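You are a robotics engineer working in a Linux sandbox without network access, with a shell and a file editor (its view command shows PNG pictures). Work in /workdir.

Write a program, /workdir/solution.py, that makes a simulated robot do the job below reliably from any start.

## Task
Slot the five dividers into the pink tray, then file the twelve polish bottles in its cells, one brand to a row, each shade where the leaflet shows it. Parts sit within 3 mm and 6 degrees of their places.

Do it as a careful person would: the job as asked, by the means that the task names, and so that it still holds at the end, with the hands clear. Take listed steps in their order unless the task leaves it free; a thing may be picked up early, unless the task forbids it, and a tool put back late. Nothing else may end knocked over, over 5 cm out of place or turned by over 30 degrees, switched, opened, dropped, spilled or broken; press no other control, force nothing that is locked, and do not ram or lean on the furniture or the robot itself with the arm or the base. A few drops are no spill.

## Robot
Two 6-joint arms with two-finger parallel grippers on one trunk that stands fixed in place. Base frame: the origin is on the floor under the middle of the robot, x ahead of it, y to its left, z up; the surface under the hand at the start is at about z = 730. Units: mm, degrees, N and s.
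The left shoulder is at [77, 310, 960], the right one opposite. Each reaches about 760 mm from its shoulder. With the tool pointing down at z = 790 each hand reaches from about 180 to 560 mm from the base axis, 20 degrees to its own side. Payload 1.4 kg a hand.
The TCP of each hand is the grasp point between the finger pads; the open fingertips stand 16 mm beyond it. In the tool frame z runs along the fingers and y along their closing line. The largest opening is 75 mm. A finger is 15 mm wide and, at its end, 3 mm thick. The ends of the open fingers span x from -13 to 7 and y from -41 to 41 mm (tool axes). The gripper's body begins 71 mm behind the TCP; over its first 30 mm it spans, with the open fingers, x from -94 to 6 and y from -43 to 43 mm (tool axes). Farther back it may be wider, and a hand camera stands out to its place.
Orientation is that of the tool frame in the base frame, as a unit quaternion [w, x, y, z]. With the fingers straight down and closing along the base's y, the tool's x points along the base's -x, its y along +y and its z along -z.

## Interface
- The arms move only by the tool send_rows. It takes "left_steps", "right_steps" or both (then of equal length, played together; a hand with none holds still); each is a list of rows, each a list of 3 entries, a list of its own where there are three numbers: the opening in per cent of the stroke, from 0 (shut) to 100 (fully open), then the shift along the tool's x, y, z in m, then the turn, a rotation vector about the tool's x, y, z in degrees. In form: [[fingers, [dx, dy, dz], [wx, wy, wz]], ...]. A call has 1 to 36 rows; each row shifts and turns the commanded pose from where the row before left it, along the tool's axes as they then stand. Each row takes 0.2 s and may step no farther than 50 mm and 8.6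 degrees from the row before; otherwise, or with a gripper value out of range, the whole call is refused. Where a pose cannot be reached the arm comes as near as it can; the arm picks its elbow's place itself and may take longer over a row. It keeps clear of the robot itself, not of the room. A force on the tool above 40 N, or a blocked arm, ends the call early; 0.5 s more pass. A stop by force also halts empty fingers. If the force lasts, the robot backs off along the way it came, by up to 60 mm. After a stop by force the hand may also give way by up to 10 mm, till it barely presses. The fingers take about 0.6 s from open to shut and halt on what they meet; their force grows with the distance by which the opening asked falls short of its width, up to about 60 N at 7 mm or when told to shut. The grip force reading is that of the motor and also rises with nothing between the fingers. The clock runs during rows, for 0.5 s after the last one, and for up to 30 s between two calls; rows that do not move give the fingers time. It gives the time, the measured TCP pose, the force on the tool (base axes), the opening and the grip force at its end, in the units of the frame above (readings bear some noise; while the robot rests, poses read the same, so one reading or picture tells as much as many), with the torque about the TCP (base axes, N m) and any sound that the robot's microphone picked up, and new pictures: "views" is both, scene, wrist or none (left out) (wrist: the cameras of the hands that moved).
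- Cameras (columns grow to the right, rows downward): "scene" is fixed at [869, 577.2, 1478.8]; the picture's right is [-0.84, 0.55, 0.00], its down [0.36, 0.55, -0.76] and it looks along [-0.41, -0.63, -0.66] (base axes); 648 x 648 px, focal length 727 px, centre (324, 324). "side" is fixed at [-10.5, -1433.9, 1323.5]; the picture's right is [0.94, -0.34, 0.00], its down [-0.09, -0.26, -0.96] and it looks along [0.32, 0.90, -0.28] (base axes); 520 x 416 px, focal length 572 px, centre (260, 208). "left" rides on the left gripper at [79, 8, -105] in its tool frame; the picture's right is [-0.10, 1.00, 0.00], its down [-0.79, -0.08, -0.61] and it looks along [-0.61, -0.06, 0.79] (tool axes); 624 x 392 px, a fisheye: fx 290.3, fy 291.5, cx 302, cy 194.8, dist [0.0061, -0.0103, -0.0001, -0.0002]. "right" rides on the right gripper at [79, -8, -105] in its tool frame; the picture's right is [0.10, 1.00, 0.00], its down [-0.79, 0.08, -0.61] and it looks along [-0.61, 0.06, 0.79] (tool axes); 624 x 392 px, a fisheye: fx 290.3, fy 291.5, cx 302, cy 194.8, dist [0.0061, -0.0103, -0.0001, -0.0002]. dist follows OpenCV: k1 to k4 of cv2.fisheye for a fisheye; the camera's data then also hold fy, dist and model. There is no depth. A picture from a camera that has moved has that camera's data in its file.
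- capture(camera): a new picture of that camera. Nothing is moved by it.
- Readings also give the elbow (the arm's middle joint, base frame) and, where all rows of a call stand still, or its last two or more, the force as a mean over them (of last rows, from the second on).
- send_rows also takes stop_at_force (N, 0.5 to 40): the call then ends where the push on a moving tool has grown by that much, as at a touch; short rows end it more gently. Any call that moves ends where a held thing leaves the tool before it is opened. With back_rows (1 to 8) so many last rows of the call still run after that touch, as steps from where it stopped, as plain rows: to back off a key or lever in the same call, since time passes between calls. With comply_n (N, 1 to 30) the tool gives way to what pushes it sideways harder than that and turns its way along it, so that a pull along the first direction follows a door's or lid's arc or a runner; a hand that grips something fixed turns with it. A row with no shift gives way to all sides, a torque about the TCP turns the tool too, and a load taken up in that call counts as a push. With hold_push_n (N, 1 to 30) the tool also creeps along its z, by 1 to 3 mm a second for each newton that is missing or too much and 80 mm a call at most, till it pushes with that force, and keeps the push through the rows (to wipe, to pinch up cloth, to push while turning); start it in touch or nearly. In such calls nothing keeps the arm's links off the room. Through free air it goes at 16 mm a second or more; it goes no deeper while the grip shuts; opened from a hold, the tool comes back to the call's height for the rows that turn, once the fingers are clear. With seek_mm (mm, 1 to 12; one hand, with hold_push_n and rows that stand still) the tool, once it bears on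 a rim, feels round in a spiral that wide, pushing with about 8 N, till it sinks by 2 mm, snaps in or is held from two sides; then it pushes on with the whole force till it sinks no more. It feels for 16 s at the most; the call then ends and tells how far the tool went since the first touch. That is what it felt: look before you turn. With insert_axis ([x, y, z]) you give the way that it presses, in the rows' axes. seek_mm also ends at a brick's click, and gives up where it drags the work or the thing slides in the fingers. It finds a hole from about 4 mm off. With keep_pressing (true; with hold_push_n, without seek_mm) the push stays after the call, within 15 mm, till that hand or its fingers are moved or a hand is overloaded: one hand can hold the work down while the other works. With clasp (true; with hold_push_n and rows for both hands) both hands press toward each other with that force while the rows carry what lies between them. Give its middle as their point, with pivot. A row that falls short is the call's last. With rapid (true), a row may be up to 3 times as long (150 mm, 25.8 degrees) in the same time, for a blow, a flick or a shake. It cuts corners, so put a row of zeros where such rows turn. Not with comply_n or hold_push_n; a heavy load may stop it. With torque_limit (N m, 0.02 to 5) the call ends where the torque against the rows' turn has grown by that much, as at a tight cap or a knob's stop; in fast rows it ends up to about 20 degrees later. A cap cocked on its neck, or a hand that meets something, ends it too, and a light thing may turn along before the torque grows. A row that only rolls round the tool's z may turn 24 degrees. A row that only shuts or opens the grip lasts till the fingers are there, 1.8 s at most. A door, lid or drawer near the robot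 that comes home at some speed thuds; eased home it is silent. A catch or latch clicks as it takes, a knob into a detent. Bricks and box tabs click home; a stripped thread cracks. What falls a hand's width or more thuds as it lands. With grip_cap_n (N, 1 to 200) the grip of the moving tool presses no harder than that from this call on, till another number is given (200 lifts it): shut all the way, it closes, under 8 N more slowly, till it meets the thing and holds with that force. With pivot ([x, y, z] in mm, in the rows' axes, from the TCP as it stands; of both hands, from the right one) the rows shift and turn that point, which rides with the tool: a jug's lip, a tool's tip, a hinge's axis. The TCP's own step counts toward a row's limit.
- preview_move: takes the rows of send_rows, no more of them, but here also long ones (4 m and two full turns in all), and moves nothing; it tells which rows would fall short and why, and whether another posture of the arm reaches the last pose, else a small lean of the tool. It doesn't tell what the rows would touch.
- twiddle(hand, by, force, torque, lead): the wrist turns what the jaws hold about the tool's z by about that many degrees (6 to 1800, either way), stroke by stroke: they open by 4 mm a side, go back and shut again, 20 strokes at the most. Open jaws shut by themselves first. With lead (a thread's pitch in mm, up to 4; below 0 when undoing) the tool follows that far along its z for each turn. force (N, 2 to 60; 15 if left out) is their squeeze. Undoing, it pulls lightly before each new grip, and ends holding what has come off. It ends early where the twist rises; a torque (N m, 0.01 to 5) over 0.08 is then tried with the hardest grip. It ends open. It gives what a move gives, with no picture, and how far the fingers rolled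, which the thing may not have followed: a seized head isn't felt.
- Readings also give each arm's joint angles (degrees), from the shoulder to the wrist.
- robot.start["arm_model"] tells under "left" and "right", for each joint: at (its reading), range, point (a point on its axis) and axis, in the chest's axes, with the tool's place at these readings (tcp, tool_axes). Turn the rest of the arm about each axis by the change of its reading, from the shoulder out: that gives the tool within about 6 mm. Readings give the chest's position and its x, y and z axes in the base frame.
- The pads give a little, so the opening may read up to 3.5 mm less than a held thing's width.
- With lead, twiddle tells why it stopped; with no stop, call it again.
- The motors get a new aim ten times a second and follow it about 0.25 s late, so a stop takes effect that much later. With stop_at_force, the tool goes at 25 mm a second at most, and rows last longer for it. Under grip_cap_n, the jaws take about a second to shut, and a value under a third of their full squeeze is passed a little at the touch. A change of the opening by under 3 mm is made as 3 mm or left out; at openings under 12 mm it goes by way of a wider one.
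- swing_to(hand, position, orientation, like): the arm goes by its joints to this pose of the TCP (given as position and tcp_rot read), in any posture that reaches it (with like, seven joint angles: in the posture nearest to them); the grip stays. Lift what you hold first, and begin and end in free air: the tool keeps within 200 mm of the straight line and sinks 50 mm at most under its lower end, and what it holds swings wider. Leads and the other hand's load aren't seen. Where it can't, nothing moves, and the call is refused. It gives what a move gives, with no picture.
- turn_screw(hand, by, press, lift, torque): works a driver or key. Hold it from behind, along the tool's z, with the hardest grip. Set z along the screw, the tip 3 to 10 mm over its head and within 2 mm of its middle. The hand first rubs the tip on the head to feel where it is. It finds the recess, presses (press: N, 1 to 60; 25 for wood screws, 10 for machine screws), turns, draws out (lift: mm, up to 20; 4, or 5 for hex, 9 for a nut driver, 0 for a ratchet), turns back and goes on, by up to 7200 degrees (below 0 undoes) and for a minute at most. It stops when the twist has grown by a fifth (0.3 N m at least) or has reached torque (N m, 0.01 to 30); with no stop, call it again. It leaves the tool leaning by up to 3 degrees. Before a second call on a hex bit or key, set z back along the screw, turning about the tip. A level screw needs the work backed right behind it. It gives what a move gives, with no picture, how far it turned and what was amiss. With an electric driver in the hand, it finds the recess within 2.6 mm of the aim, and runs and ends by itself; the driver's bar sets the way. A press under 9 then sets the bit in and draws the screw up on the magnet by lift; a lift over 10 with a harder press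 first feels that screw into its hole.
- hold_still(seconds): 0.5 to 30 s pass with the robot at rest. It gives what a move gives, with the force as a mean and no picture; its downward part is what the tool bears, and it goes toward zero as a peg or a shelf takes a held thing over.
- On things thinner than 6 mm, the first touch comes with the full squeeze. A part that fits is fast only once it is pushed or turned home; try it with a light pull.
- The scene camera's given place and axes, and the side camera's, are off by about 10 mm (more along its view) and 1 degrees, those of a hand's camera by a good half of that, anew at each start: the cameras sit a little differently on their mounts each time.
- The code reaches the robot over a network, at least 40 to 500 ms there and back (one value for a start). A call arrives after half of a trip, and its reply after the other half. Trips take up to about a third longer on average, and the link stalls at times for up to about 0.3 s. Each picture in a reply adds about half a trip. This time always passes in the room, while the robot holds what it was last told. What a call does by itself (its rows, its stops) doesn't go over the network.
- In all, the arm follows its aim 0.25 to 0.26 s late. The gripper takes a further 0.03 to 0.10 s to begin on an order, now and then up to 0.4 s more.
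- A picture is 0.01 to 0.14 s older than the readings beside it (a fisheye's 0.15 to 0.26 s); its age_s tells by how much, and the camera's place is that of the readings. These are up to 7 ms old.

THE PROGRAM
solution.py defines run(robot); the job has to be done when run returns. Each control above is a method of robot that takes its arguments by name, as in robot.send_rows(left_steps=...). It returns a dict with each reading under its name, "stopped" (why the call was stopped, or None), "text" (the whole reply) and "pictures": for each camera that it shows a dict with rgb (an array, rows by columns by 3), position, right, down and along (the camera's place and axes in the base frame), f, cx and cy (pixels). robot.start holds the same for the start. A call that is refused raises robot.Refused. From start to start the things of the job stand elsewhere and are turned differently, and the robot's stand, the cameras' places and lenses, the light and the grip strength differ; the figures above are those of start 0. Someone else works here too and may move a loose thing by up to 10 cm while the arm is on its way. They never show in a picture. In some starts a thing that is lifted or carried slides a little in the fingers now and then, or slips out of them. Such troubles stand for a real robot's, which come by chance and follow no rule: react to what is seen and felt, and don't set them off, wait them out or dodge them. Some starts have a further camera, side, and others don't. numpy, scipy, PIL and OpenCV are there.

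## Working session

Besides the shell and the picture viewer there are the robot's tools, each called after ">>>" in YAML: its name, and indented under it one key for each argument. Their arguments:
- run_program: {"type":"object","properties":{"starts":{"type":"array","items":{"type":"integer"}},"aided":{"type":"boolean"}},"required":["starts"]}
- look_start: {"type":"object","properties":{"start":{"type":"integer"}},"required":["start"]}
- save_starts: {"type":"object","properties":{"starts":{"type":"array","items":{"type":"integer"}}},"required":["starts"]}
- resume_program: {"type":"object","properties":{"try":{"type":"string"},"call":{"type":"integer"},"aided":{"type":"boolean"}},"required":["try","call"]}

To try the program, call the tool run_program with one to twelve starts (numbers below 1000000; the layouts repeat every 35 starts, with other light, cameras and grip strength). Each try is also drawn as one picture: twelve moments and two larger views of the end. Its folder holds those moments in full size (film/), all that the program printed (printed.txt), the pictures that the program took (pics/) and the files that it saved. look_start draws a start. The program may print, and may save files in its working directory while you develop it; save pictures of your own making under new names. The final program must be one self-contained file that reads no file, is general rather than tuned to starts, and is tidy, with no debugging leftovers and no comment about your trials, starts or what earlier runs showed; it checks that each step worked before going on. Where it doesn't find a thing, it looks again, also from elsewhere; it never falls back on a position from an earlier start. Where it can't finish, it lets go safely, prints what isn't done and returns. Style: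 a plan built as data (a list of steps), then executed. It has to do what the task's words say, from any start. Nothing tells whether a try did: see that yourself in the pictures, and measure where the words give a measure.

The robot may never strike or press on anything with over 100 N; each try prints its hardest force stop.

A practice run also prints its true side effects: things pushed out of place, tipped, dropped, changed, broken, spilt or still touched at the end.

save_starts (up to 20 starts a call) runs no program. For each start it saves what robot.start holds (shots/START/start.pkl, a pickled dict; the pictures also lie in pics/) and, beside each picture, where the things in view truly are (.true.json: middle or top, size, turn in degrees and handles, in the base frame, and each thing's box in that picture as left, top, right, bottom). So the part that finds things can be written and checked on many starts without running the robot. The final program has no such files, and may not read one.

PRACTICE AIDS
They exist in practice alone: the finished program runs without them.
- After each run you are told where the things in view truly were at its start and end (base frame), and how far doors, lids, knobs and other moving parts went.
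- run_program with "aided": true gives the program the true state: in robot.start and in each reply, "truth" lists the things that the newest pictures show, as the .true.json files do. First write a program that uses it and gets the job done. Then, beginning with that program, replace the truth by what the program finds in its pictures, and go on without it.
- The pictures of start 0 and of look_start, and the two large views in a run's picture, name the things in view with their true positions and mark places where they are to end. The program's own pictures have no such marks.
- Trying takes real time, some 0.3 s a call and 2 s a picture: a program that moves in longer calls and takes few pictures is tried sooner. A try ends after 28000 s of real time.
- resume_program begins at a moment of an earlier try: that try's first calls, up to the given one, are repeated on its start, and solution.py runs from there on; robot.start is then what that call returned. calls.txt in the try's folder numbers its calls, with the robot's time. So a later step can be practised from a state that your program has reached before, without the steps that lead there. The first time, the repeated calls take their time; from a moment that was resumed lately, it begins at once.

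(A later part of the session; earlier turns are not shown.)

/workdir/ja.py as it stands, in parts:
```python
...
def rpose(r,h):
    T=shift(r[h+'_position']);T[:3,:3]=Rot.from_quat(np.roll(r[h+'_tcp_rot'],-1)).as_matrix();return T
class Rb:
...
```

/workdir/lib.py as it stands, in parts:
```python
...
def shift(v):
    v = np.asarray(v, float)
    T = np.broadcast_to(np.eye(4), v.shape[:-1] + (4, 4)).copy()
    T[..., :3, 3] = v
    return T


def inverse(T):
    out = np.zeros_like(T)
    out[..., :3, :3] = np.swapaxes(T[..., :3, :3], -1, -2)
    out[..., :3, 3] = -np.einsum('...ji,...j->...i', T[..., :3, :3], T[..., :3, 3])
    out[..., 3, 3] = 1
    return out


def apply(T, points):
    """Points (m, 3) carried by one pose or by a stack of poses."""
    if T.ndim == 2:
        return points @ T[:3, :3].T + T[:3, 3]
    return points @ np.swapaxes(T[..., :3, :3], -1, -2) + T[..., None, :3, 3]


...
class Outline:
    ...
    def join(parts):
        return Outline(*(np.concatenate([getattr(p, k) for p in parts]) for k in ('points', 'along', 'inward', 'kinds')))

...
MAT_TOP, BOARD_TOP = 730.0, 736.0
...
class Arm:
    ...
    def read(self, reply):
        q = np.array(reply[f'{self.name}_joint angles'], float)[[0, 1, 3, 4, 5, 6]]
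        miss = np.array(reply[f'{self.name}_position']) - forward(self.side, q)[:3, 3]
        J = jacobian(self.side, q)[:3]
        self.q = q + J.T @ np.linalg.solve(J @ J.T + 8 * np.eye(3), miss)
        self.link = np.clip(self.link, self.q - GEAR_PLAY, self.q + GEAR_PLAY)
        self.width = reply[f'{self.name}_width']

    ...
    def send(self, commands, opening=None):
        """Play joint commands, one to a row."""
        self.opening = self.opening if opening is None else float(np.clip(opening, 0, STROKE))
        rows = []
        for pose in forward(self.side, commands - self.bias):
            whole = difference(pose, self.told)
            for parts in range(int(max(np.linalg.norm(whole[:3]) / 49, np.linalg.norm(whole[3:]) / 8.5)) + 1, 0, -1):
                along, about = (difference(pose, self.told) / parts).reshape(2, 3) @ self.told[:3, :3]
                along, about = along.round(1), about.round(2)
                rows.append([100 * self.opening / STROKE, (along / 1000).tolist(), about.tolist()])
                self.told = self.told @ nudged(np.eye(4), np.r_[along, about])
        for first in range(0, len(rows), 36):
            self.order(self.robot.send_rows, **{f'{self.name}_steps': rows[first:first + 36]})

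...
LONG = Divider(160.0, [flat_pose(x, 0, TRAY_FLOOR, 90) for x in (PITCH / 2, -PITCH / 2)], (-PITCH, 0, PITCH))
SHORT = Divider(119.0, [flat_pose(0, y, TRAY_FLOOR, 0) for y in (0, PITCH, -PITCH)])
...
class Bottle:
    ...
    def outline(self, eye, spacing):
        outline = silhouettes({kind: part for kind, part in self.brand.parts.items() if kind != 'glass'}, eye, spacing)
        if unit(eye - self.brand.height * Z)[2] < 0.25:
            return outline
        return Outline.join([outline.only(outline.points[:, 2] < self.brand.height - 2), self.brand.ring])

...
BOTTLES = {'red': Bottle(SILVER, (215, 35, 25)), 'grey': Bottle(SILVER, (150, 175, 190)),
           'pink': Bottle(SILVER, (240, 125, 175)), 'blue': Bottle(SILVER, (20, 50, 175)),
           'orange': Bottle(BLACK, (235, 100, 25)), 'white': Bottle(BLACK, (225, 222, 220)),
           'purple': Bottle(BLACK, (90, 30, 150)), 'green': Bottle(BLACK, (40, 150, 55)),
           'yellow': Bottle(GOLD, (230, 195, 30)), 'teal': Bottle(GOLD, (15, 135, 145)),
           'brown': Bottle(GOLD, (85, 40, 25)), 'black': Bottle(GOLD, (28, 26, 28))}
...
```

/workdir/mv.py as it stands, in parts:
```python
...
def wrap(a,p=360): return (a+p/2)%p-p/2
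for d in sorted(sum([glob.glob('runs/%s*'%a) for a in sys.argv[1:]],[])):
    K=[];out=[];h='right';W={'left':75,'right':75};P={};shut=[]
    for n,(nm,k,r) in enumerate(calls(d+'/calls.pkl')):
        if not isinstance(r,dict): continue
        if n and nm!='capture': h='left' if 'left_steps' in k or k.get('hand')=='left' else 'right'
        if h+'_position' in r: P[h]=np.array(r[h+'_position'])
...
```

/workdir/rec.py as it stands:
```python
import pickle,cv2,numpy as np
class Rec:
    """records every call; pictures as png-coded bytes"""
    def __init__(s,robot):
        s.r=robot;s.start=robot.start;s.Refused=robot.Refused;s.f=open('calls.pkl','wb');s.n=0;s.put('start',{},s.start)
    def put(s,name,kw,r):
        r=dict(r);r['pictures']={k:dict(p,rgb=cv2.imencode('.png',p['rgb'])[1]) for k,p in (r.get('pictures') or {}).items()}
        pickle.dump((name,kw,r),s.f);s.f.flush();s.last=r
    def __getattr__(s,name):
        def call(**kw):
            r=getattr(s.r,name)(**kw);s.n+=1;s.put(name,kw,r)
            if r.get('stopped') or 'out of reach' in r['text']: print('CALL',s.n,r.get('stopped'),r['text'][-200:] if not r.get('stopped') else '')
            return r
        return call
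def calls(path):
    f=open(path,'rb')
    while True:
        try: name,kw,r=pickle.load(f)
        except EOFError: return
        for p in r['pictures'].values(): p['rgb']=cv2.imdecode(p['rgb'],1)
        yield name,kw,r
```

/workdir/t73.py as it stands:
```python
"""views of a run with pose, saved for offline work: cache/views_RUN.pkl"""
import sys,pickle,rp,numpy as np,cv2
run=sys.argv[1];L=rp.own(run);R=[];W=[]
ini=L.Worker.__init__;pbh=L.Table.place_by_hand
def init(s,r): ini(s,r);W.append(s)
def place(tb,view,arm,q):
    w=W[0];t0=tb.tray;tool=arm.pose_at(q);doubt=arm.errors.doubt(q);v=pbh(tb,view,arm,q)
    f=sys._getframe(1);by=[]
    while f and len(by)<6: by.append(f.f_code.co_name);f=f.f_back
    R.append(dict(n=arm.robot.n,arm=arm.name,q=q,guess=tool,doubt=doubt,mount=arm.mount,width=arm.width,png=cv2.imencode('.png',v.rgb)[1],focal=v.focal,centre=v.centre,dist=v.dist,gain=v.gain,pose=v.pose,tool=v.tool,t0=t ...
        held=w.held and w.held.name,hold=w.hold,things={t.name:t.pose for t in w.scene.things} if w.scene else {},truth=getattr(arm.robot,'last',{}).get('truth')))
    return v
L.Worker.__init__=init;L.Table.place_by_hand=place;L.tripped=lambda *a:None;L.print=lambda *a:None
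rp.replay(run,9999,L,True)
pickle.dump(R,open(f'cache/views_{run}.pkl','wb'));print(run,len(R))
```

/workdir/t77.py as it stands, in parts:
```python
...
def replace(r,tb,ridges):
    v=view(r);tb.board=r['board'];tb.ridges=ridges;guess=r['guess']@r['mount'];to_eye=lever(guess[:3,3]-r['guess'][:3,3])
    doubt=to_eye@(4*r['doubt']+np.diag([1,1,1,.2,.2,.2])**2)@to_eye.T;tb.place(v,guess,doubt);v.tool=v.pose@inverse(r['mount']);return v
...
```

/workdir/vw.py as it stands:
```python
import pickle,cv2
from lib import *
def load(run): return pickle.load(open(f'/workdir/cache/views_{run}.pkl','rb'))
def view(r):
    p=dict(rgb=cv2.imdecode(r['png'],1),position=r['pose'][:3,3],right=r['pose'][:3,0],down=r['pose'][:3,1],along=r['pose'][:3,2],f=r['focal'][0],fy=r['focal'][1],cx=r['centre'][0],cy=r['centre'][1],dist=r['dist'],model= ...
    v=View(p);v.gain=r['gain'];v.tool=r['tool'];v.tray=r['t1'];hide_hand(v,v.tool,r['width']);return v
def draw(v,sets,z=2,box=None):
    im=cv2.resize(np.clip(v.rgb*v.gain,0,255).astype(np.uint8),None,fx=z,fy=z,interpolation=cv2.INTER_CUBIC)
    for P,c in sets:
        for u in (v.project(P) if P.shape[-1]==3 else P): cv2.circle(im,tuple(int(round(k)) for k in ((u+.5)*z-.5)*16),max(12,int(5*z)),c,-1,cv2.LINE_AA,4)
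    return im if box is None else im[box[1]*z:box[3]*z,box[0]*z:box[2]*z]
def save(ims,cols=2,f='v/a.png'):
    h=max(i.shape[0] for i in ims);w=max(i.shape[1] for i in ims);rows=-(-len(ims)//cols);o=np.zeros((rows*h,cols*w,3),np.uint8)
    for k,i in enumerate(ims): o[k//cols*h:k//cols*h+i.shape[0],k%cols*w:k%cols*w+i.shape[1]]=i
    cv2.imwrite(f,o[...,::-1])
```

```bash
cd /workdir && export OMP_NUM_THREADS=1 OPENBLAS_NUM_THREADS=1 && cat > sl.py <<'EOF'
"""sl.py RUNS: slides of held things in the hand's frame (aided runs)"""
import sys,glob,numpy as np
from rec import calls
from scipy.spatial.transform import Rotation as Ro
np.set_printoptions(precision=0,suppress=True,linewidth=220)
V='-v' in sys.argv
for d in sorted(sum([glob.glob('runs/%s*'%a) for a in sys.argv[1:]],[])):
    h='right';cur=[];print(d[5:])
    def flush():
        if len(cur)>1:
            P=np.array([c[1] for c in cur])
            if V or np.abs(P-P[0]).max()>5.5: print('  ',cur[0][3],' '.join('%d:%s/%d'%(c[0],str(c[1]).replace('.','').replace('-0 ','0 '),c[2]) for c in cur[:14]))
        cur.clear()
    for n,(nm,k,r) in enumerate(calls(d+'/calls.pkl')):
        if nm!='send_rows' or not isinstance(r,dict): continue
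        h='left' if 'left_steps' in k else 'right'
        if k[h+'_steps'][-1][0]>0: flush();continue
        p=np.array(r[h+'_position']);R=Ro.from_quat(np.roll(r[h+'_tcp_rot'],-1)).as_matrix();B=[t for t in r.get('truth',[]) if 'centre' in t]
        if cur: B=[t for t in B if t['size']==cur[0][4]]
        if not B: continue
        def dist(t):
            if cur: return np.linalg.norm((np.array(t['centre'])-p)@R-cur[-1][1])
            e=(np.array(t['centre'])-p)@R;return abs(e[1])*3+np.linalg.norm(e)
        t=min(B,key=dist)
        if dist(t)<(30 if cur else 75): cur.append((n,(np.array(t['centre'])-p)@R,t['tilt'],t['name']+' %d'%t['size'][2],t['size']))
    flush()
EOF
python3 sl.py 028 027 | cut -c1-330; ./lg 028_start381 75 200 | grep -v look | cut -c1-150 | head -90
```

```text
027_start0
   short divider 26 100:[18  2 17]/0 101:[17  1 18]/0 102:[ 5  6 21]/3 104:[ 3 10 22]/4 106:[ 4  8 21]/3 107:[ 6  7 21]/3 109:[ 3 10 22]/3 111:[ 5  8 20]/2 112:[ 4  8 21]/0
   polish bottle 80 222:[20  7 32]/1 223:[21  5 33]/1 224:[28  5 28]/1 226:[27  3 29]/1
   polish bottle 80 297:[23 -2 26]/1 298:[24 -2 27]/1 299:[32  2 28]/1 301:[31  3 27]/0 303:[31  1 28]/0 304:[32  6 26]/1
   polish bottle 84 329:[22 -1 30]/0 330:[22  0 31]/0 331:[29  5 28]/0 333:[28  2 29]/1 335:[29  2 30]/1 336:[29  5 29]/1
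   polish bottle 84 344:[17  5 32]/0 345:[17  2 33]/0 346:[21  2 32]/0 348:[19  0 32]/1 350:[19 0 33]/1 351:[22  2 31]/0
   polish bottle 84 365:[20  8 35]/0 366:[21  6 35]/0 367:[23 0 31]/0 369:[23 -1 30]/1 371:[23 -2 32]/1 372:[25  1 29]/0
   polish bottle 72 400:[13  3 27]/0 401:[13  3 27]/0 402:[11 10 30]/0 404:[10 11 30]/0
   polish bottle 72 418:[24  1 25]/0 419:[22 -1 26]/0 420:[14 10 31]/1 422:[13 10 32]/0 424:[16  8 32]/0 425:[13 11 32]/0
027_start1
   short divider 26 90:[-3  2 13]/0 91:[-3  1 13]/0 92:[-1  8  8]/3 94:[-1  7  9]/4 96:[0  8  9]/4 97:[-1  7  9]/3 99:[-1  8  9]/3 100:[-2 10  8]/3 102:[-1  9  8]/3 103:[-1 10 10]/0
   short divider 26 131:[-5  2 12]/0 132:[-5  2 12]/0 133:[-2  7  7]/3 135:[-3  7  8]/3 137:[-3  6  7]/2 138:[-2  9  8]/0
   polish bottle 80 165:[-26   0  33]/91 166:[-27   1  33]/91 167:[-32   6  32]/91 169:[-31   7  33]/100 171:[-31   7  32]/98
   polish bottle 80 186:[25 -2 18]/91 187:[25 -3 18]/90 188:[32 -1 15]/0 189:[33 -2 15]/0 191:[33 0 16]/0
   polish bottle 80 226:[-23   1  17]/91 227:[-22   2  16]/91 228:[-27  10  21]/90 230:[-28  12  21]/90
   polish bottle 84 273:[9 3 2]/94 274:[9 3 2]/94 275:[ 3 11  2]/91 276:[ 3 11  3]/90 278:[ 3 11  2]/87
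   polish bottle 80 315:[29 0 19]/1 316:[28 -4 20]/1 317:[24 -3 19]/1 319:[23  1 18]/0
   polish bottle 80 334:[16  1 20]/0 335:[16  2 19]/0 336:[12  7 18]/1 338:[12  7 18]/1
   polish bottle 72 524:[ 5  2 22]/0 525:[ 5  2 23]/1 526:[ 5  7 22]/0 528:[ 5  7 22]/1
   polish bottle 72 549:[10  4 18]/1 550:[10  3 18]/1 551:[ 9  9 18]/1 553:[ 9 12 17]/1 555:[ 9 12 17]/1 556:[ 8 10 18]/1
027_start21
   polish bottle 72 136:[-1  1 20]/1 137:[-1  2 20]/1 138:[12 12 10]/0 140:[12 12 10]/0
   polish bottle 80 150:[-23  -8  30]/91 151:[-22  -8  32]/89 152:[-38   6  32]/90 154:[-37   5  34]/89 156:[-39   7  33]/89
   polish bottle 80 228:[20  7  7]/0 229:[20  6  7]/0 230:[ 9 13 10]/1 232:[ 9 13 10]/1 234:[10 14 11]/1 235:[ 9 13 10]/0 237:[10 14 10]/0 238:[ 9 14  9]/0
   polish bottle 84 348:[26  0 14]/1 349:[26  1 14]/1 350:[14 18  1]/1 352:[15 19 -0]/1 354:[15 19  1]/1 355:[14 17  1]/1
   polish bottle 72 419:[7 8 3]/0 420:[7 8 3]/0 421:[ 7 17 -3]/1 423:[ 7 17 -2]/0 425:[ 9 20 -4]/0 426:[ 8 19 -3]/0
   polish bottle 72 482:[14  0 25]/0 483:[13 -3 27]/0 484:[14 -2 19]/1 486:[13 -1 19]/0
027_start29
   short divider 26 65:[ 8  0 14]/0 66:[ 7 -1 16]/1 67:[ 2  1 16]/4 69:[ 0  3 16]/4 71:[ 1  2 17]/4 72:[ 0  4 16]/4 74:[0  4 16]/2 75:[ 1  1 15]/1
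   short divider 26 82:[ 9  1 15]/0 83:[ 9  0 15]/0 84:[ 2 0 15]/3 86:[ 2  3 15]/3 88:[ 2  3 16]/2 89:[ 2  1 16]/0
   short divider 26 96:[ 9  1 13]/0 97:[ 9 0 14]/0 98:[ 2  1 14]/4 100:[ 1  4 14]/4 102:[ 2  5 14]/2 103:[ 2  2 14]/0
   polish bottle 80 250:[-6 -1 19]/91 251:[-7  0 20]/91 252:[-13   0  19]/1 254:[-15   0  19]/1
   polish bottle 80 347:[20  7 33]/1 348:[21  4 33]/1 349:[20 0 30]/1 351:[20 -1 30]/1 353:[20 -2 30]/1 354:[18 -3 30]/1
   polish bottle 80 368:[27 -1 25]/0 369:[29 -1 25]/0 370:[23 -1 24]/0 372:[21  2 25]/0
   polish bottle 84 437:[16 -3 35]/0 438:[16 -2 35]/0 439:[13  4 37]/1 441:[12  5 36]/0 443:[13  2 36]/0 444:[12  5 36]/0
   polish bottle 84 452:[17 -3 32]/0 453:[17 -3 33]/0 454:[17  3 32]/0 456:[17  1 32]/0 458:[18  1 33]/0 459:[17  2 32]/1
   polish bottle 84 467:[17  5 36]/0 468:[17  4 36]/0 469:[14 -3 34]/1 471:[14 -2 33]/1 473:[15 -3 34]/1 474:[17 -1 32]/1
   polish bottle 72 554:[10 -3 28]/1 555:[11 -3 27]/1 556:[ 9  3 28]/1 558:[ 9  3 27]/1
   polish bottle 72 590:[11 -3 26]/1 591:[11 -3 27]/0 592:[10  3 28]/1 594:[ 9  2 27]/0
027_start6
   short divider 26 142:[ 8  2 13]/0 143:[ 7  4 14]/0 144:[ 6 -4 17]/4 146:[ 7 -5 18]/4 148:[ 6 -5 17]/2 149:[ 5 -2 17]/0
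   polish bottle 72 281:[17  5 16]/90 282:[17  5 17]/90 283:[26 -2 19]/1 284:[27 -2 20]/0 286:[27 -3 20]/0
   polish bottle 80 319:[24 -1 24]/0 320:[25 0 24]/0 321:[26  5 23]/1 323:[27  3 22]/0 325:[28  3 23]/1 326:[25  6 23]/0
   polish bottle 80 365:[25  2 19]/0 366:[26  3 19]/0 367:[31 -4 22]/0 369:[31 -1 21]/0
   polish bottle 84 391:[26  3 24]/0 392:[25  3 25]/0 393:[27 -2 28]/0 395:[27 -3 28]/0
027_start8
   polish bottle 84 146:[28 -2 23]/94 147:[28 -2 23]/94 148:[29  4 22]/1 150:[29  5 21]/1
   polish bottle 84 182:[-9 -1 20]/94 183:[-9 -1 20]/94 184:[-14  -2  22]/15 185:[-15  -1  20]/1 187:[-15   0  22]/1
   polish bottle 80 267:[15 0 28]/1 268:[15 -1 28]/1 269:[22 -3 28]/1 271:[21 -3 28]/1 273:[23 -4 29]/1 274:[21 -4 29]/1
028_start365
   polish bottle 84 245:[14 -3 31]/0 246:[15 -2 31]/0 247:[32 -6 30]/0 248:[32 -7 30]/0 250:[34 -8 29]/0 252:[33 -6 31]/1 253:[31 -5 30]/0
   polish bottle 72 308:[15 -8 30]/1 309:[16 -8 30]/1 310:[ 12 -13  33]/1 312:[ 11 -15  33]/1 314:[ 15 -12  33]/1 315:[ 11 -15  33]/1
   polish bottle 72 351:[23 0 29]/1 352:[23 -1 29]/1 353:[32 -7 27]/0 355:[32 -8 26]/1 357:[33 -4 28]/0 358:[33 -8 26]/0 360:[33 -4 28]/0 361:[32 -6 27]/1 363:[33 -4 29]/1 364:[33 -8 26]/0
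028_start368
028_start372
   short divider 26 73:[20  0 13]/0 74:[20  1 14]/0 75:[ 4  7 19]/4 77:[ 4 11 19]/4 79:[ 4 10 20]/4 80:[ 3 11 19]/4 82:[ 4  9 19]/2 83:[ 4  8 19]/0
   short divider 26 90:[19  3 11]/0 91:[19  2 12]/0 92:[ 4  6 18]/4 94:[ 2 10 17]/4 96:[ 2  8 17]/3 97:[ 2  8 17]/0
   short divider 26 104:[19  1 12]/0 105:[20  0 13]/0 106:[ 3  8 18]/3 108:[ 1 12 19]/3 110:[ 2 10 19]/2 111:[ 2  9 18]/0
   polish bottle 80 137:[10  2 32]/0 138:[11  2 33]/0 139:[21 10 31]/0 141:[22 10 31]/1 143:[23 10 32]/1 144:[23  7 31]/1
   polish bottle 80 160:[ 9  4 19]/0 161:[ 9  4 19]/0 162:[ 9  5 26]/1 164:[ 8  5 26]/0
   polish bottle 80 180:[17 -8 30]/0 181:[18 -8 31]/0 182:[24 -4 29]/0 184:[22 -5 30]/0
   polish bottle 80 241:[12  6 10]/0 242:[13  6  9]/0 243:[16 13 10]/1 245:[16 12 11]/0 247:[18 15 10]/0 248:[16 12 11]/0 250:[17 15  9]/0 251:[16 12 11]/0
   polish bottle 84 280:[ 6  0 29]/0 281:[ 6  1 29]/0 282:[ 8 11 31]/0 284:[ 8 11 31]/0
   polish bottle 84 293:[17 -2 39]/0 294:[18 -1 40]/0 295:[26 -3 33]/1 297:[26 -3 33]/1 299:[26 -4 34]/1 300:[24 -5 33]/1
   polish bottle 84 334:[15  7 23]/1 335:[15  6 23]/1 336:[ 7  6 26]/0 337:[ 8  7 27]/0 339:[ 8  7 27]/0 341:[ 8  7 28]/0 342:[ 8  6 26]/0
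   polish bottle 84 351:[ 0  6 39]/0 352:[ 2  6 39]/0 353:[22 -6 33]/0 355:[22 -6 33]/0 357:[23 -7 34]/1 358:[24 -5 31]/1
   polish bottle 72 399:[ 9  4 14]/0 400:[ 9  4 14]/0 401:[10 13 15]/0 403:[10 12 16]/0
   polish bottle 72 419:[11  0 27]/0 420:[11  0 28]/0 421:[ 6 11 28]/1 423:[ 5 11 28]/1 425:[ 7  9 28]/1 426:[ 6 10 28]/1
   polish bottle 72 442:[ 7  5 15]/0 443:[ 8  5 15]/0 444:[ 3  6 25]/1 446:[ 3  6 24]/0
028_start374
   short divider 26 87:[ 6 -1 13]/0 88:[ 6 -2 14]/1 89:[ 2  1 13]/4 91:[ 1  3 14]/4 93:[ 4  1 14]/4 94:[ 1  4 13]/4 96:[ 1  2 13]/3 97:[ 3  1 14]/2 99:[ 1  3 14]/3 101:[ 3  1 14]/3 102:[ 2  1 13]/4 104:[ 1  2 13]/3 105:[ 3  1 14]/3 107:[ 2  3 14]/3
   short divider 26 157:[ 8 0 16]/1 158:[ 8 -2 17]/1 159:[ 4  0 16]/3 161:[ 4  0 16]/4 163:[ 3  2 16]/3 164:[ 3  2 17]/3 166:[ 2  3 16]/4 168:[ 3  3 17]/4 169:[ 3  2 16]/4 171:[ 2  3 16]/2 172:[ 3  1 16]/0
   short divider 26 179:[ 8 -2 14]/0 180:[ 8 -1 15]/0 181:[ 3  2 16]/4 183:[ 2  4 17]/4 185:[ 3  3 18]/4 186:[ 3  3 16]/4 188:[ 3  2 16]/2 189:[ 3  2 16]/0
   polish bottle 80 221:[25 -4 26]/1 222:[25 -4 27]/1 223:[25 -9 32]/1 225:[ 23 -11  30]/1 227:[26 -8 31]/1 228:[ 23 -11  30]/1
   polish bottle 80 305:[18 -2 25]/0 306:[20 -3 25]/0 307:[24 0 25]/0 309:[24  1 24]/0 311:[22 -2 26]/0 312:[23 -2 25]/0
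   polish bottle 80 346:[23 -1 21]/0 347:[24 -1 22]/1 348:[ 26 -12  29]/1 350:[ 26 -12  28]/1
   polish bottle 84 378:[16 -3 32]/1 379:[18 -4 31]/1 380:[ 20 -11  35]/0 382:[ 20 -11  36]/0
   polish bottle 84 390:[20  1 32]/0 391:[21  1 33]/0 392:[ 21 -10  34]/0 394:[21 -9 34]/0 396:[22 -8 35]/0 397:[21 -8 33]/0 399:[22 -9 35]/0 400:[21 -8 34]/0
   polish bottle 72 525:[19 -2 27]/0 526:[20 -3 28]/0 527:[ 17 -11  34]/0 529:[ 17 -12  34]/0 531:[20 -9 33]/0 532:[ 17 -13  34]/1
028_start378
   short divider 26 96:[ 4  3 14]/0 97:[ 5  3 15]/0 98:[ 1 -4 16]/4 100:[ 2 -5 17]/4 102:[ 2 -3 17]/4 103:[ 1 -5 16]/4 105:[ 0 -4 16]/2 106:[ 1 -3 16]/0
   short divider 26 113:[ 6  2 12]/0 114:[ 6  3 13]/0 115:[ 2 -5 16]/4 117:[ 1 -5 16]/4 119:[ 2 -3 15]/2 120:[ 2 -3 15]/0
   short divider 26 127:[ 5  3 11]/0 128:[ 6  3 12]/0 129:[ 3 -4 14]/4 131:[ 2 -4 13]/4 133:[ 2 -4 13]/2 134:[ 2 -2 13]/0
   polish bottle 80 159:[19 0 26]/0 160:[19 -1 27]/0 161:[24 -1 22]/1 163:[24 -2 22]/0
   polish bottle 80 230:[19  5 19]/1 231:[19  4 18]/0 232:[26 -2 15]/2 234:[25  1 17]/1 236:[27 -3 16]/1 237:[24  2 18]/0
   polish bottle 84 246:[16  3 30]/0 247:[16  4 30]/0 248:[17 -3 33]/1 250:[17 -4 33]/0 252:[16 -4 33]/0 254:[19 -1 33]/0 255:[17 -4 33]/0 257:[19 -1 33]/0 258:[17 -4 33]/0
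   polish bottle 84 286:[10  4 33]/0 287:[10  3 33]/0 288:[12 -3 34]/1 290:[11 -4 35]/0 292:[13 -2 35]/0 293:[12 -1 34]/0
   polish bottle 84 302:[17  1 14]/1 303:[18  1 15]/0 304:[23 -1 19]/0 306:[23  1 19]/0 308:[26 -3 18]/0 309:[23  0 19]/0
028_start381
   long divider 26 41:[-19  -1  22]/0 42:[-19  -1  22]/0 43:[-14   3  25]/2 45:[-14   1  28]/4 47:[-14   2  28]/4 48:[-15   2  27]/4 50:[-13   3  26]/4 51:[-13   3  26]/5 52:[-15   2  28]/5 54:[-15   1  28]/3 56:[-14   2  28]/3 57:[-14   2  27]/4 59:[-13   4  26]/4 60:[-14   2  28]/4
   long divider 26 185:[-16   0   2]/0 186:[-19  0   1]/0 187:[-17   1  -5]/4 188:[-21  0  -6]/3 190:[-20  0  -6]/3 192:[-18   1  -5]/1 193:[-19   0  -7]/3 194:[-18   2  -5]/3 196:[-21  0  -5]/2 198:[-19   1  -6]/1 199:[-18   1  -7]/2 200:[-18   1  -5]/2 202:[-20  -1  -6]/3 204:[-18   1  -6]/2
75 held [-0.1 -0.1 0 0 0 0] 0.44 15 w 1.5
75 MISHAP the long divider 1 would not go in
77 held [0.1 -0.1 0 0.1 0 0.1] 0.36 15 w 1.5
77 over [2.7 -1.1 -1.9 2.7 -1 -0.6]
79 held [0 0.2 0 0 0 0] 0.20 15 w 1.5
79 down 1 [-1.4 -1.5 3.2 -1.4 -1.4 2.5] felt [-0.5 -1.7 3.1]
82 held [0.1 0 0 0 0 0] 0.20 15 w 1.5
82 down 1 [0.7 0.7 0.6 0.7 0.4 1.1] felt [0.1 0.8 0.7]
83 down 2 [-5.3 1.1 13 -5.3 0.1 10.2] felt [-5.3 0.6 11.6]
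85 held [0 0.1 0 0 0 0] 0.56 15 w 1.5
87 held [0 0 0 -0.1 0 -0.2] 0.32 15 w 1.5
87 down 1 [1.7 -0.5 0.1 1.7 -0.2 0.7] felt [1.8 -0.3 0.2]
88 down 2 [-3.8 0.4 12.3 -3.8 -0.3 10.2] felt [-3.8 0 11.2]
90 held [0 0.1 0 0 0 -0.1] 0.28 15 w 1.5
92 held [0 -0.1 0 0 0 -0.1] 0.24 15 w 1.5
92 down 1 [1.7 0.8 -1.3 1.7 1.1 -0.4] felt [1.6 0.8 -0.9]
93 down 2 [-4.3 1.1 12.2 -4.4 0.5 10] felt [-4.4 0.8 11.1]
95 held [0 0 0 0.1 0 0.1] 0.40 15 w 1.5
97 held [0 -0.1 0 0 0 -0.1] 0.28 15 w 1.5
97 down 1 [1.5 0 -0.7 1.5 0.3 0.6] felt [1.3 0.2 0]
98 down 2 [-4.8 1.3 12.3 -4.8 0.8 9.9] felt [-4.8 1.1 11.1]
100 held [-0.1 -0.1 0 0.1 0 0.3] 0.36 15 w 1.5
102 held [0 0 0 0 0 0] 0.32 15 w 1.5
102 down 1 [1.5 0.3 -0.1 1.5 -0.4 1] felt [1.3 -0.2 0.4]
103 down 2 [-4.5 1.2 1.5 -4.6 -0.2 -1.1] felt [-4.5 0.5 0.2]
104 down 3 [-1.7 -0.6 14.1 -1.8 -0.9 10.4] felt [-1.7 -0.8 12.2]
106 held [0.1 -0.1 0 0 0 0] 0.32 15 w 1.5
108 held [0 -0.6 0 -0.1 0 -0.3] 0.20 15 w 1.5
108 down 1 [1.8 0.4 -0.3 1.8 0.6 1.5] felt [2.1 0.3 0.8]
109 down 2 [-3.9 -0.5 11.2 -3.9 -0.4 10.1] felt [-3.9 -0.5 10.6]
111 held [-0.1 0.1 0 -0.1 0 -0.1] 0.36 15 w 1.5
111 MISHAP the long divider 1 would not go in
113 held [-0.2 0.4 0.1 0.1 0 0.1] 0.16 15 w 1.5
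113 over [1 -2.4 1.8 1 -1.9 1.5]
115 held [0.1 0.2 0 -0.1 0 -0.2] 0.48 15 w 1.5
115 down 1 [0.1 -1.8 7 0.1 -0.5 6.3] felt [0.7 -0.6 6.9]
118 held [0 -0.1 0 -0.1 0 -0.3] 0.36 15 w 1.5
118 down 1 [0.7 -0.4 -0.7 0.7 0.8 -0.6] felt [0.6 0 0]
119 down 2 [-1.5 -0.4 7.4 -1.5 -0.6 5.7] felt [-1.5 -0.5 6.6]
121 held [0 0.1 0 0 0 0] 0.12 15 w 1.5
123 held [0 0.2 0 0 0 0] 0.28 15 w 1.5
123 down 1 [0.7 -0.1 2 0.7 0.6 2] felt [0.7 0.6 1.9]
124 down 2 [-1.4 -1.3 7.3 -1.4 -1.3 6] felt [-1.4 -1.3 6.6]
126 held [0 0 0 0 0 0] 0.00 14 w 1.5
128 held [0 0 0 -0.1 0 -0.3] 0.28 15 w 1.5
128 down 1 [-0.5 -0.9 0 -0.5 0.2 0.1] felt [-0.6 -0.3 0.7]
129 down 2 [-2.9 -0.5 6.9 -2.9 -0.9 5.1] felt [-2.9 -0.7 6]
131 held [0 -0.2 0 0 0 -0.1] 0.04 15 w 1.5
133 held [0 0.2 0 -0.1 0 -0.2] 0.36 15 w 1.5
133 down 1 [-1 -0.5 1.9 -1 0 1.4] felt [-1.1 -0.2 2]
134 down 2 [-1.8 -2.5 12.3 -1.8 -2.5 11.3] felt [-1.8 -2.5 11.8]
136 held [0 0 0 0 0 0.1] 0.12 15 w 1.5
138 held [0 0.2 0 -0.1 0 -0.2] 0.36 15 w 1.5
138 down 1 [-0.7 -1.8 2.1 -0.7 -0.9 1.7] felt [-1.2 -1 2.5]
141 held [0 0.1 0 -0.1 0 -0.2] 0.20 15 w 1.5
141 down 1 [-0.1 -0.6 2.2 -0.1 -0.5 1.7] felt [-0.1 -0.5 1.9]
142 down 2 [-2.8 -2.9 12.5 -2.8 -2.5 10.2] felt [-2.8 -2.7 11.3]
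144 held [2.1 0 -1 0 0 0] 0.12 16 w 1.5
144 MISHAP the long divider 1 would not go in
146 held [2 0 -0.9 0 0 0] 0.12 16 w 1.5
146 over [0.3 -1.4 0.9 0.3 -1.2 1.3]
148 held [2.1 0.1 -1 -0.1 0 -0.3] 0.46 16 w 1.5
148 down 1 [1.8 -0.2 3.3 1.8 0 3.8] felt [-0.4 -0.1 3.7]
149 down 2 [-1 -2.3 13.5 -1 -1.8 12.1] felt [-1 -2.1 12.8]
151 held [0 0.2 0 0.1 0 0.1] 0.08 16 w 1.5
153 held [0 0 0 0 0 0] 0.31 16 w 1.5
153 down 1 [0 1.8 -1.4 0 1.7 -1.4] felt [0 1.1 -0.8]
156 held [0 -0.1 0 0 0 0.1] 0.31 16 w 1.5
156 down 1 [0.9 -0.4 -0.9 0.8 -0.7 -0.2] felt [0.9 -0.4 -0.6]
157 down 2 [-2 -3.1 12.5 -2.1 -2.4 11.6] felt [-2 -2.7 12]
159 held [-0.1 0.3 0 0.1 0 0.1] 0.04 16 w 1.5
161 held [-0.1 0 0 0 0 0] 0.31 16 w 1.5
161 down 1 [0.8 1 -1.2 0.5 0.8 -0.9] felt [0.5 0.9 -0.7]
162 down 2 [-1.5 -1.7 13 -1.9 -1.6 11.7] felt [-1.7 -1.7 12.3]
164 held [-0.2 0.2 0 0 0 0.1] 0.08 15 w 1.5
166 held [-0.2 0.1 0 -0.1 0 -0.1] 0.40 15 w 1.5
166 down 1 [0.3 -0.1 -0.7 -0.7 0 -0.5] felt [-0.2 0.1 -0.2]
167 down 2 [-1.6 -1.8 12.5 -2.6 -2.7 11.7] felt [-2.1 -2.3 12.1]
169 held [-0.6 -0.8 0 -0.1 0 -0.3] 0.04 15 w 1.5
171 held [-0.6 -0.1 0 0 0 0] 0.40 15 w 1.5
171 down 1 [1.8 0.8 -1.2 -1.3 0.1 -0.2] felt [0.4 0.2 -0.7]
172 down 2 [-0.5 -1.2 12.6 -3.6 -2 12.2] felt [-2.1 -1.6 12.4]
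174 held [-1.6 0.1 -0.1 0 0 0] 0.08 14 w 1.5
176 held [-1.6 -0.1 -0.1 -0.1 0 -0.1] 0.29 14 w 1.5
176 down 1 [5.5 1.3 -2.5 -3.5 0.7 0.5] felt [1.1 0.8 -0.5]
177 MISHAP the long divider 1 would not go in
181 recognise long divider 1 [-1.9 0.1 -12.1 0.4 0.5 -1.5] 0.53 80
181 MOVE long divider 1 left 6.9 grip [18.9 0 27.5] [0.3 0 -0.9] to [538.9 63.5 740] [0 0 1]
183 recognise long divider 1 [0.7 -0.9 0 0 0 0.2] 0.61 57
184 take long divider 1 miss [-0.8 0 -0.3 -0.1 0.1 0.1] q [41.4 49.9 91 52.6 106.8 -46.7]
```

```bash
cd /workdir && export OMP_NUM_THREADS=1 OPENBLAS_NUM_THREADS=1 && (python3 t73.py 028_start381 & python3 t73.py 028_start374; wait) 2>&1 | tail -2; cat > t105.py <<'EOF'
"""held things: believed centre against truth, by camera-placed hand poses; t105 RUN a b [calls to draw]"""
import sys
from vw import *
np.set_printoptions(precision=1,suppress=True,linewidth=220)
run=sys.argv[1];a,b=map(int,sys.argv[2:4]);A=load(run);H=dict(pickle.load(open(f'cache/truth_{run}.pkl','rb')))
T0=[t for t in H[min(H)] if 'divider' in t['name']];o=np.array(min(t['centre'] for t in T0 if t['name']=='long divider'))
M=A[0]['board']@inverse(shift([o[0]+125,o[1]-85,BOARD_TOP]));ims=[]
for r in A:
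    if a<=r['n']<=b and r['held']:
        sh=BOTTLES.get(r['held']) or (LONG if 'long' in r['held'] else SHORT);p=r['tool']@r['hold'];c=apply(p,sh.middle)
        t=min([t for t in H[r['n']] if 'centre' in t],key=lambda t:np.linalg.norm(apply(M,np.array(t['centre'],float))-c));e=apply(M,np.array(t['centre'],float))-c
        print(r['n'],r['held'],'true-believed (own axes)',e@p[:3,:3],'tilt %d/%.1f'%(t['tilt'],np.degrees(np.arccos(p[2,2]))),'z %.0f'%p[2,3])
        if str(r['n']) in sys.argv[4:]:
            v=view(r);P=apply(p,sh.outline.points) if r['held'] not in BOTTLES else apply(p,sh.outline(apply(inverse(p),v.eye),2).points)
            ims.append(draw(v,[(P,(0,255,0))],3,(200,90,400,390)))
if ims: save(ims,3)
EOF
python3 t105.py 028_start381 40 75 44 46 49; python3 t105.py 028_start374 28 175 | cut -c1-100; ./lg 028_start374 84 160 | grep -v look | cut -c1-110
```

```text
028_start381 113
028_start374 210
44 long divider 1 true-believed (own axes) [-1.1  1.4 -4. ] tilt 2/2.5 z 800
46 long divider 1 true-believed (own axes) [ 2.   1.3 -6.4] tilt 4/2.6 z 776
49 long divider 1 true-believed (own axes) [ 1.8  0.8 -6.7] tilt 4/2.9 z 774
53 long divider 1 true-believed (own axes) [ 1.7  0.7 -5.6] tilt 5/1.7 z 803
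55 long divider 1 true-believed (own axes) [ 1.9  1.7 -5.6] tilt 3/2.9 z 776
58 long divider 1 true-believed (own axes) [ 2.2  1.6 -6.4] tilt 4/2.7 z 774
61 long divider 1 true-believed (own axes) [ 3.   1.5 -6.2] tilt 4/2.1 z 801
63 long divider 1 true-believed (own axes) [ 2.3  1.1 -6.3] tilt 4/2.5 z 773
67 long divider 1 true-believed (own axes) [ 2.8  1.2 -5.7] tilt 5/1.6 z 803
69 long divider 1 true-believed (own axes) [ 2.4  2.  -5.9] tilt 3/2.8 z 780
72 long divider 1 true-believed (own axes) [ 1.9  1.5 -6.1] tilt 3/2.7 z 772
75 long divider 1 true-believed (own axes) [ 1.6  1.4 -5.5] tilt 4/2.1 z 802
35 long divider 1 true-believed (own axes) [-2.5  1.1 -1.4] tilt 3/2.5 z 800
37 long divider 1 true-believed (own axes) [-3.   2.4 -1.5] tilt 3/2.6 z 773
40 long divider 1 true-believed (own axes) [-2.7  2.9 -1.5] tilt 3/2.6 z 772
43 long divider 1 true-believed (own axes) [-3.   3.  -0.9] tilt 2/2.4 z 802
45 long divider 1 true-believed (own axes) [-2.2  3.  -3. ] tilt 3/2.6 z 772
48 long divider 1 true-believed (own axes) [-2.8  2.4 -1.2] tilt 3/3.2 z 803
50 long divider 1 true-believed (own axes) [-2.8  3.4 -1.4] tilt 3/2.8 z 769
53 long divider 1 true-believed (own axes) [-3.2  3.6 -1.3] tilt 3/2.9 z 774
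56 long divider 1 true-believed (own axes) [-3.   3.6 -1.2] tilt 3/2.8 z 772
59 long divider 1 true-believed (own axes) [-2.5  3.2 -0.9] tilt 3/3.1 z 800
61 long divider 1 true-believed (own axes) [-3.2  3.8 -0.6] tilt 3/2.7 z 772
73 long divider 2 true-believed (own axes) [-1.   2.5  0.7] tilt 3/2.4 z 802
75 long divider 2 true-believed (own axes) [-1.6  2.1  0.3] tilt 3/2.8 z 773
78 long divider 2 true-believed (own axes) [-1.5  2.7 -0.2] tilt 3/2.8 z 771
90 short divider 1 true-believed (own axes) [3.1 1.2 2.1] tilt 4/3.6 z 800
92 short divider 1 true-believed (own axes) [3.3 1.6 1.5] tilt 4/4.0 z 774
95 short divider 1 true-believed (own axes) [3.4 1.6 2.1] tilt 4/4.1 z 773
98 short divider 1 true-believed (own axes) [3.  1.4 2.1] tilt 2/2.7 z 801
100 short divider 1 true-believed (own axes) [2.6 2.1 1.8] tilt 3/3.7 z 774
103 short divider 1 true-believed (own axes) [2.9 2.  2. ] tilt 4/3.9 z 773
106 short divider 1 true-believed (own axes) [3.1 1.4 2.1] tilt 3/3.1 z 801
108 short divider 1 true-believed (own axes) [3.2 1.5 1.4] tilt 3/3.7 z 774
111 short divider 1 true-believed (own axes) [2.7 1.7 2.1] tilt 2/2.9 z 800
113 short divider 1 true-believed (own axes) [2.3 0.9 1.7] tilt 3/3.7 z 773
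116 short divider 1 true-believed (own axes) [2.7 0.8 1.7] tilt 3/3.3 z 771
119 short divider 1 true-believed (own axes) [3.1 2.  1.3] tilt 2/2.8 z 802
121 short divider 1 true-believed (own axes) [2.5 1.2 1.6] tilt 4/4.1 z 802
123 short divider 1 true-believed (own axes) [2.3 1.8 1.6] tilt 3/3.9 z 774
126 short divider 1 true-believed (own axes) [3.7 1.7 1.9] tilt 2/2.8 z 799
128 short divider 1 true-believed (own axes) [3.7 1.5 1.5] tilt 3/3.7 z 773
131 short divider 1 true-believed (own axes) [3.5 1.9 1.8] tilt 3/3.1 z 800
133 short divider 1 true-believed (own axes) [2.8 1.6 1.6] tilt 3/3.8 z 774
136 short divider 1 true-believed (own axes) [3.4 2.1 2.2] tilt 2/2.7 z 800
138 short divider 1 true-believed (own axes) [3.7 1.8 1.8] tilt 3/3.4 z 773
141 short divider 1 true-believed (own axes) [3.4 1.9 1.7] tilt 2/2.6 z 800
143 short divider 1 true-believed (own axes) [3.5 2.2 1.5] tilt 3/3.6 z 772
146 short divider 1 true-believed (own axes) [3.  2.1 1.4] tilt 2/3.0 z 802
148 short divider 1 true-believed (own axes) [3.2 1.7 1.6] tilt 3/3.5 z 770
160 short divider 2 true-believed (own axes) [ 2.  -0.9  1.2] tilt 3/3.1 z 800
162 short divider 2 true-believed (own axes) [ 1.4 -1.9  0.7] tilt 4/3.8 z 773
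165 short divider 2 true-believed (own axes) [ 1.2 -1.2  1.1] tilt 3/3.1 z 801
167 short divider 2 true-believed (own axes) [ 1.3 -1.5  0.9] tilt 4/3.8 z 774
170 short divider 2 true-believed (own axes) [ 0.9 -2.3  0.3] tilt 4/3.8 z 772
85 recognise short divider 1 [0 0.2 0 0 0 0.1] 0.84 53
86 take short divider 1 miss [1.1 0 1.1 -0.4 0.5 -0.1] q [47 48.7 85.7 29.7 76.6 -42.3]
87 width 1.6/2.0
90 held [0.4 -0.4 -0.2 -0.1 0 -0.3] 0.62 16 w 1.6
90 over [-0.1 1.4 -2.1 -0.1 1.2 -1.7]
92 held [0 0 0 0 0 0] 0.62 16 w 1.6
92 down 1 [-1.7 -1 0.7 -1.7 -0.9 0.5] felt [-0.5 -0.6 0.4]
95 held [0 0 0 0 0 0] 0.62 16 w 1.6
95 down 1 [0.2 0.5 0.4 0.2 0.2 0] felt [0.2 0.2 0.1]
96 down 2 [-4.3 0.9 12.6 -4.3 0.6 10.5] felt [-4.3 0.8 11.6]
98 held [0 0 0 0 0 -0.1] 0.54 16 w 1.6
100 held [0 0 0 0 0 0] 0.58 16 w 1.6
100 down 1 [-0.1 1.7 1.3 -0.1 1.5 1.6] felt [-0.3 1.5 1.5]
103 held [0 0 0 0 0 0] 0.58 16 w 1.6
103 down 1 [-0.4 -1.1 0.2 -0.4 -1.1 0.2] felt [-0.6 -1.3 0.2]
104 down 2 [-5.8 -0.4 11.1 -5.8 0.2 8.5] felt [-5.8 -0.1 9.8]
106 held [0 0 0 0 0 0] 0.50 16 w 1.6
108 held [0 0.1 0 0 0 0] 0.62 16 w 1.6
108 down 1 [0.1 -0.4 0.7 0.1 -0.1 1] felt [0.1 0 0.6]
109 down 2 [-6.6 -0.8 11.1 -6.6 0.1 8.7] felt [-6.6 -0.3 9.9]
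111 held [0 0 0 0 0 0] 0.62 16 w 1.6
113 held [0 -0.1 0 0 0 0.1] 0.62 16 w 1.6
113 down 1 [0.7 -1.8 -0.6 0.7 -1.9 -0.3] felt [0.6 -1.9 -0.7]
116 held [0 0 0 0 0 -0.1] 0.58 16 w 1.6
116 down 1 [1.6 -0.1 -2 1.6 0.4 -0.8] felt [1.5 0.1 -1.2]
117 down 2 [-3.6 0.2 12.2 -3.7 0.6 10.2] felt [-3.7 0.4 11.2]
119 held [0 0 0 0 0 0] 0.62 16 w 1.6
119 MISHAP the short divider 1 would not go in
121 held [0 0.1 0 -0.1 0 -0.3] 0.58 16 w 1.6
121 over [1.4 0.9 -0.1 1.4 1.7 -0.5]
123 held [0 -0.1 0 0.1 0 0.2] 0.58 16 w 1.6
123 down 1 [-0.3 0.6 0.6 -0.3 0.2 0.5] felt [-1 0.4 0.7]
124 down 2 [-5.2 -0.3 10.3 -5.2 -0.2 7.7] felt [-5.2 -0.3 9]
126 held [-0.1 -0.1 0 0.1 0 0.2] 0.58 16 w 1.6
128 held [0 0 0 0 0 0.1] 0.58 16 w 1.6
128 down 1 [0.7 0.5 -0.4 0.7 0.2 -0.1] felt [0.9 0.8 -0.2]
129 down 2 [-6.1 0.1 10.8 -6.1 0.6 8.5] felt [-6.1 0.4 9.7]
131 held [0 0.1 0 -0.1 0 -0.1] 0.58 16 w 1.6
133 held [0 0 0 0 0 0.1] 0.58 16 w 1.6
133 down 1 [1.2 1.1 0.6 1.2 1.2 0.8] felt [1.2 1.1 0.8]
134 down 2 [-3.6 1 11.7 -3.6 1.1 9.9] felt [-3.6 1.1 10.8]
136 held [-0.1 0 0 0 0 -0.1] 0.62 16 w 1.6
138 held [0 0 0 0 0 0] 0.50 16 w 1.6
138 down 1 [1.4 1 0.1 1.4 0.8 1] felt [1.1 0.5 0.5]
139 down 2 [-3.5 0 12 -3.5 -0.1 10.2] felt [-3.5 -0.1 11.1]
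141 held [-0.1 -0.1 0 0.1 0 0.2] 0.54 16 w 1.6
143 held [0 0.1 0 -0.1 0 -0.2] 0.58 16 w 1.6
143 down 1 [1.8 0.6 -1.3 1.8 0.9 -0.8] felt [1.3 0.1 -1.3]
144 down 2 [-4.8 1.2 10.9 -4.8 1.3 8.7] felt [-4.8 1.2 9.8]
146 held [0 0 0 0 0 0.1] 0.54 16 w 1.6
148 held [0 0.1 0 -0.1 0 -0.2] 0.62 16 w 1.6
148 down 1 [1.5 0 -3.6 1.4 0.1 -3] felt [1.4 0.1 -2.9]
149 down 2 [-3 0.9 3.9 -3.1 1.4 2.3] felt [-3.1 1.1 3.1]
150 down 3 [-0.1 1.2 1.5 -0.1 1.3 1.1] felt [-0.1 1.2 1.3]
153 recognise short divider 1 [-0.3 -1.6 -1.6 0.1 0.5 0.1] 0.84 53
153 DONE is_seated short divider 1 [0.4 0.3]
153 MOVE short divider 2 left 3.2 grip [4.6 0 27.5] [-0.3 0 -0.9] to [508.2 59.6 740] [0 0 1]
155 recognise short divider 2 [-0.3 0.5 0 0 0 0.1] 0.84 53
156 take short divider 2 miss [-0.7 0 -1.4 -0.3 -0.1 0.1] q [50 43.9 94.1 25.2 76.9 -39.3]
157 width 1.6/2.0
160 held [0 -0.3 0 -0.1 0 -0.2] 0.61 18 w 1.6
160 over [4.1 3.9 -2.6 4.1 3.6 -1]
```

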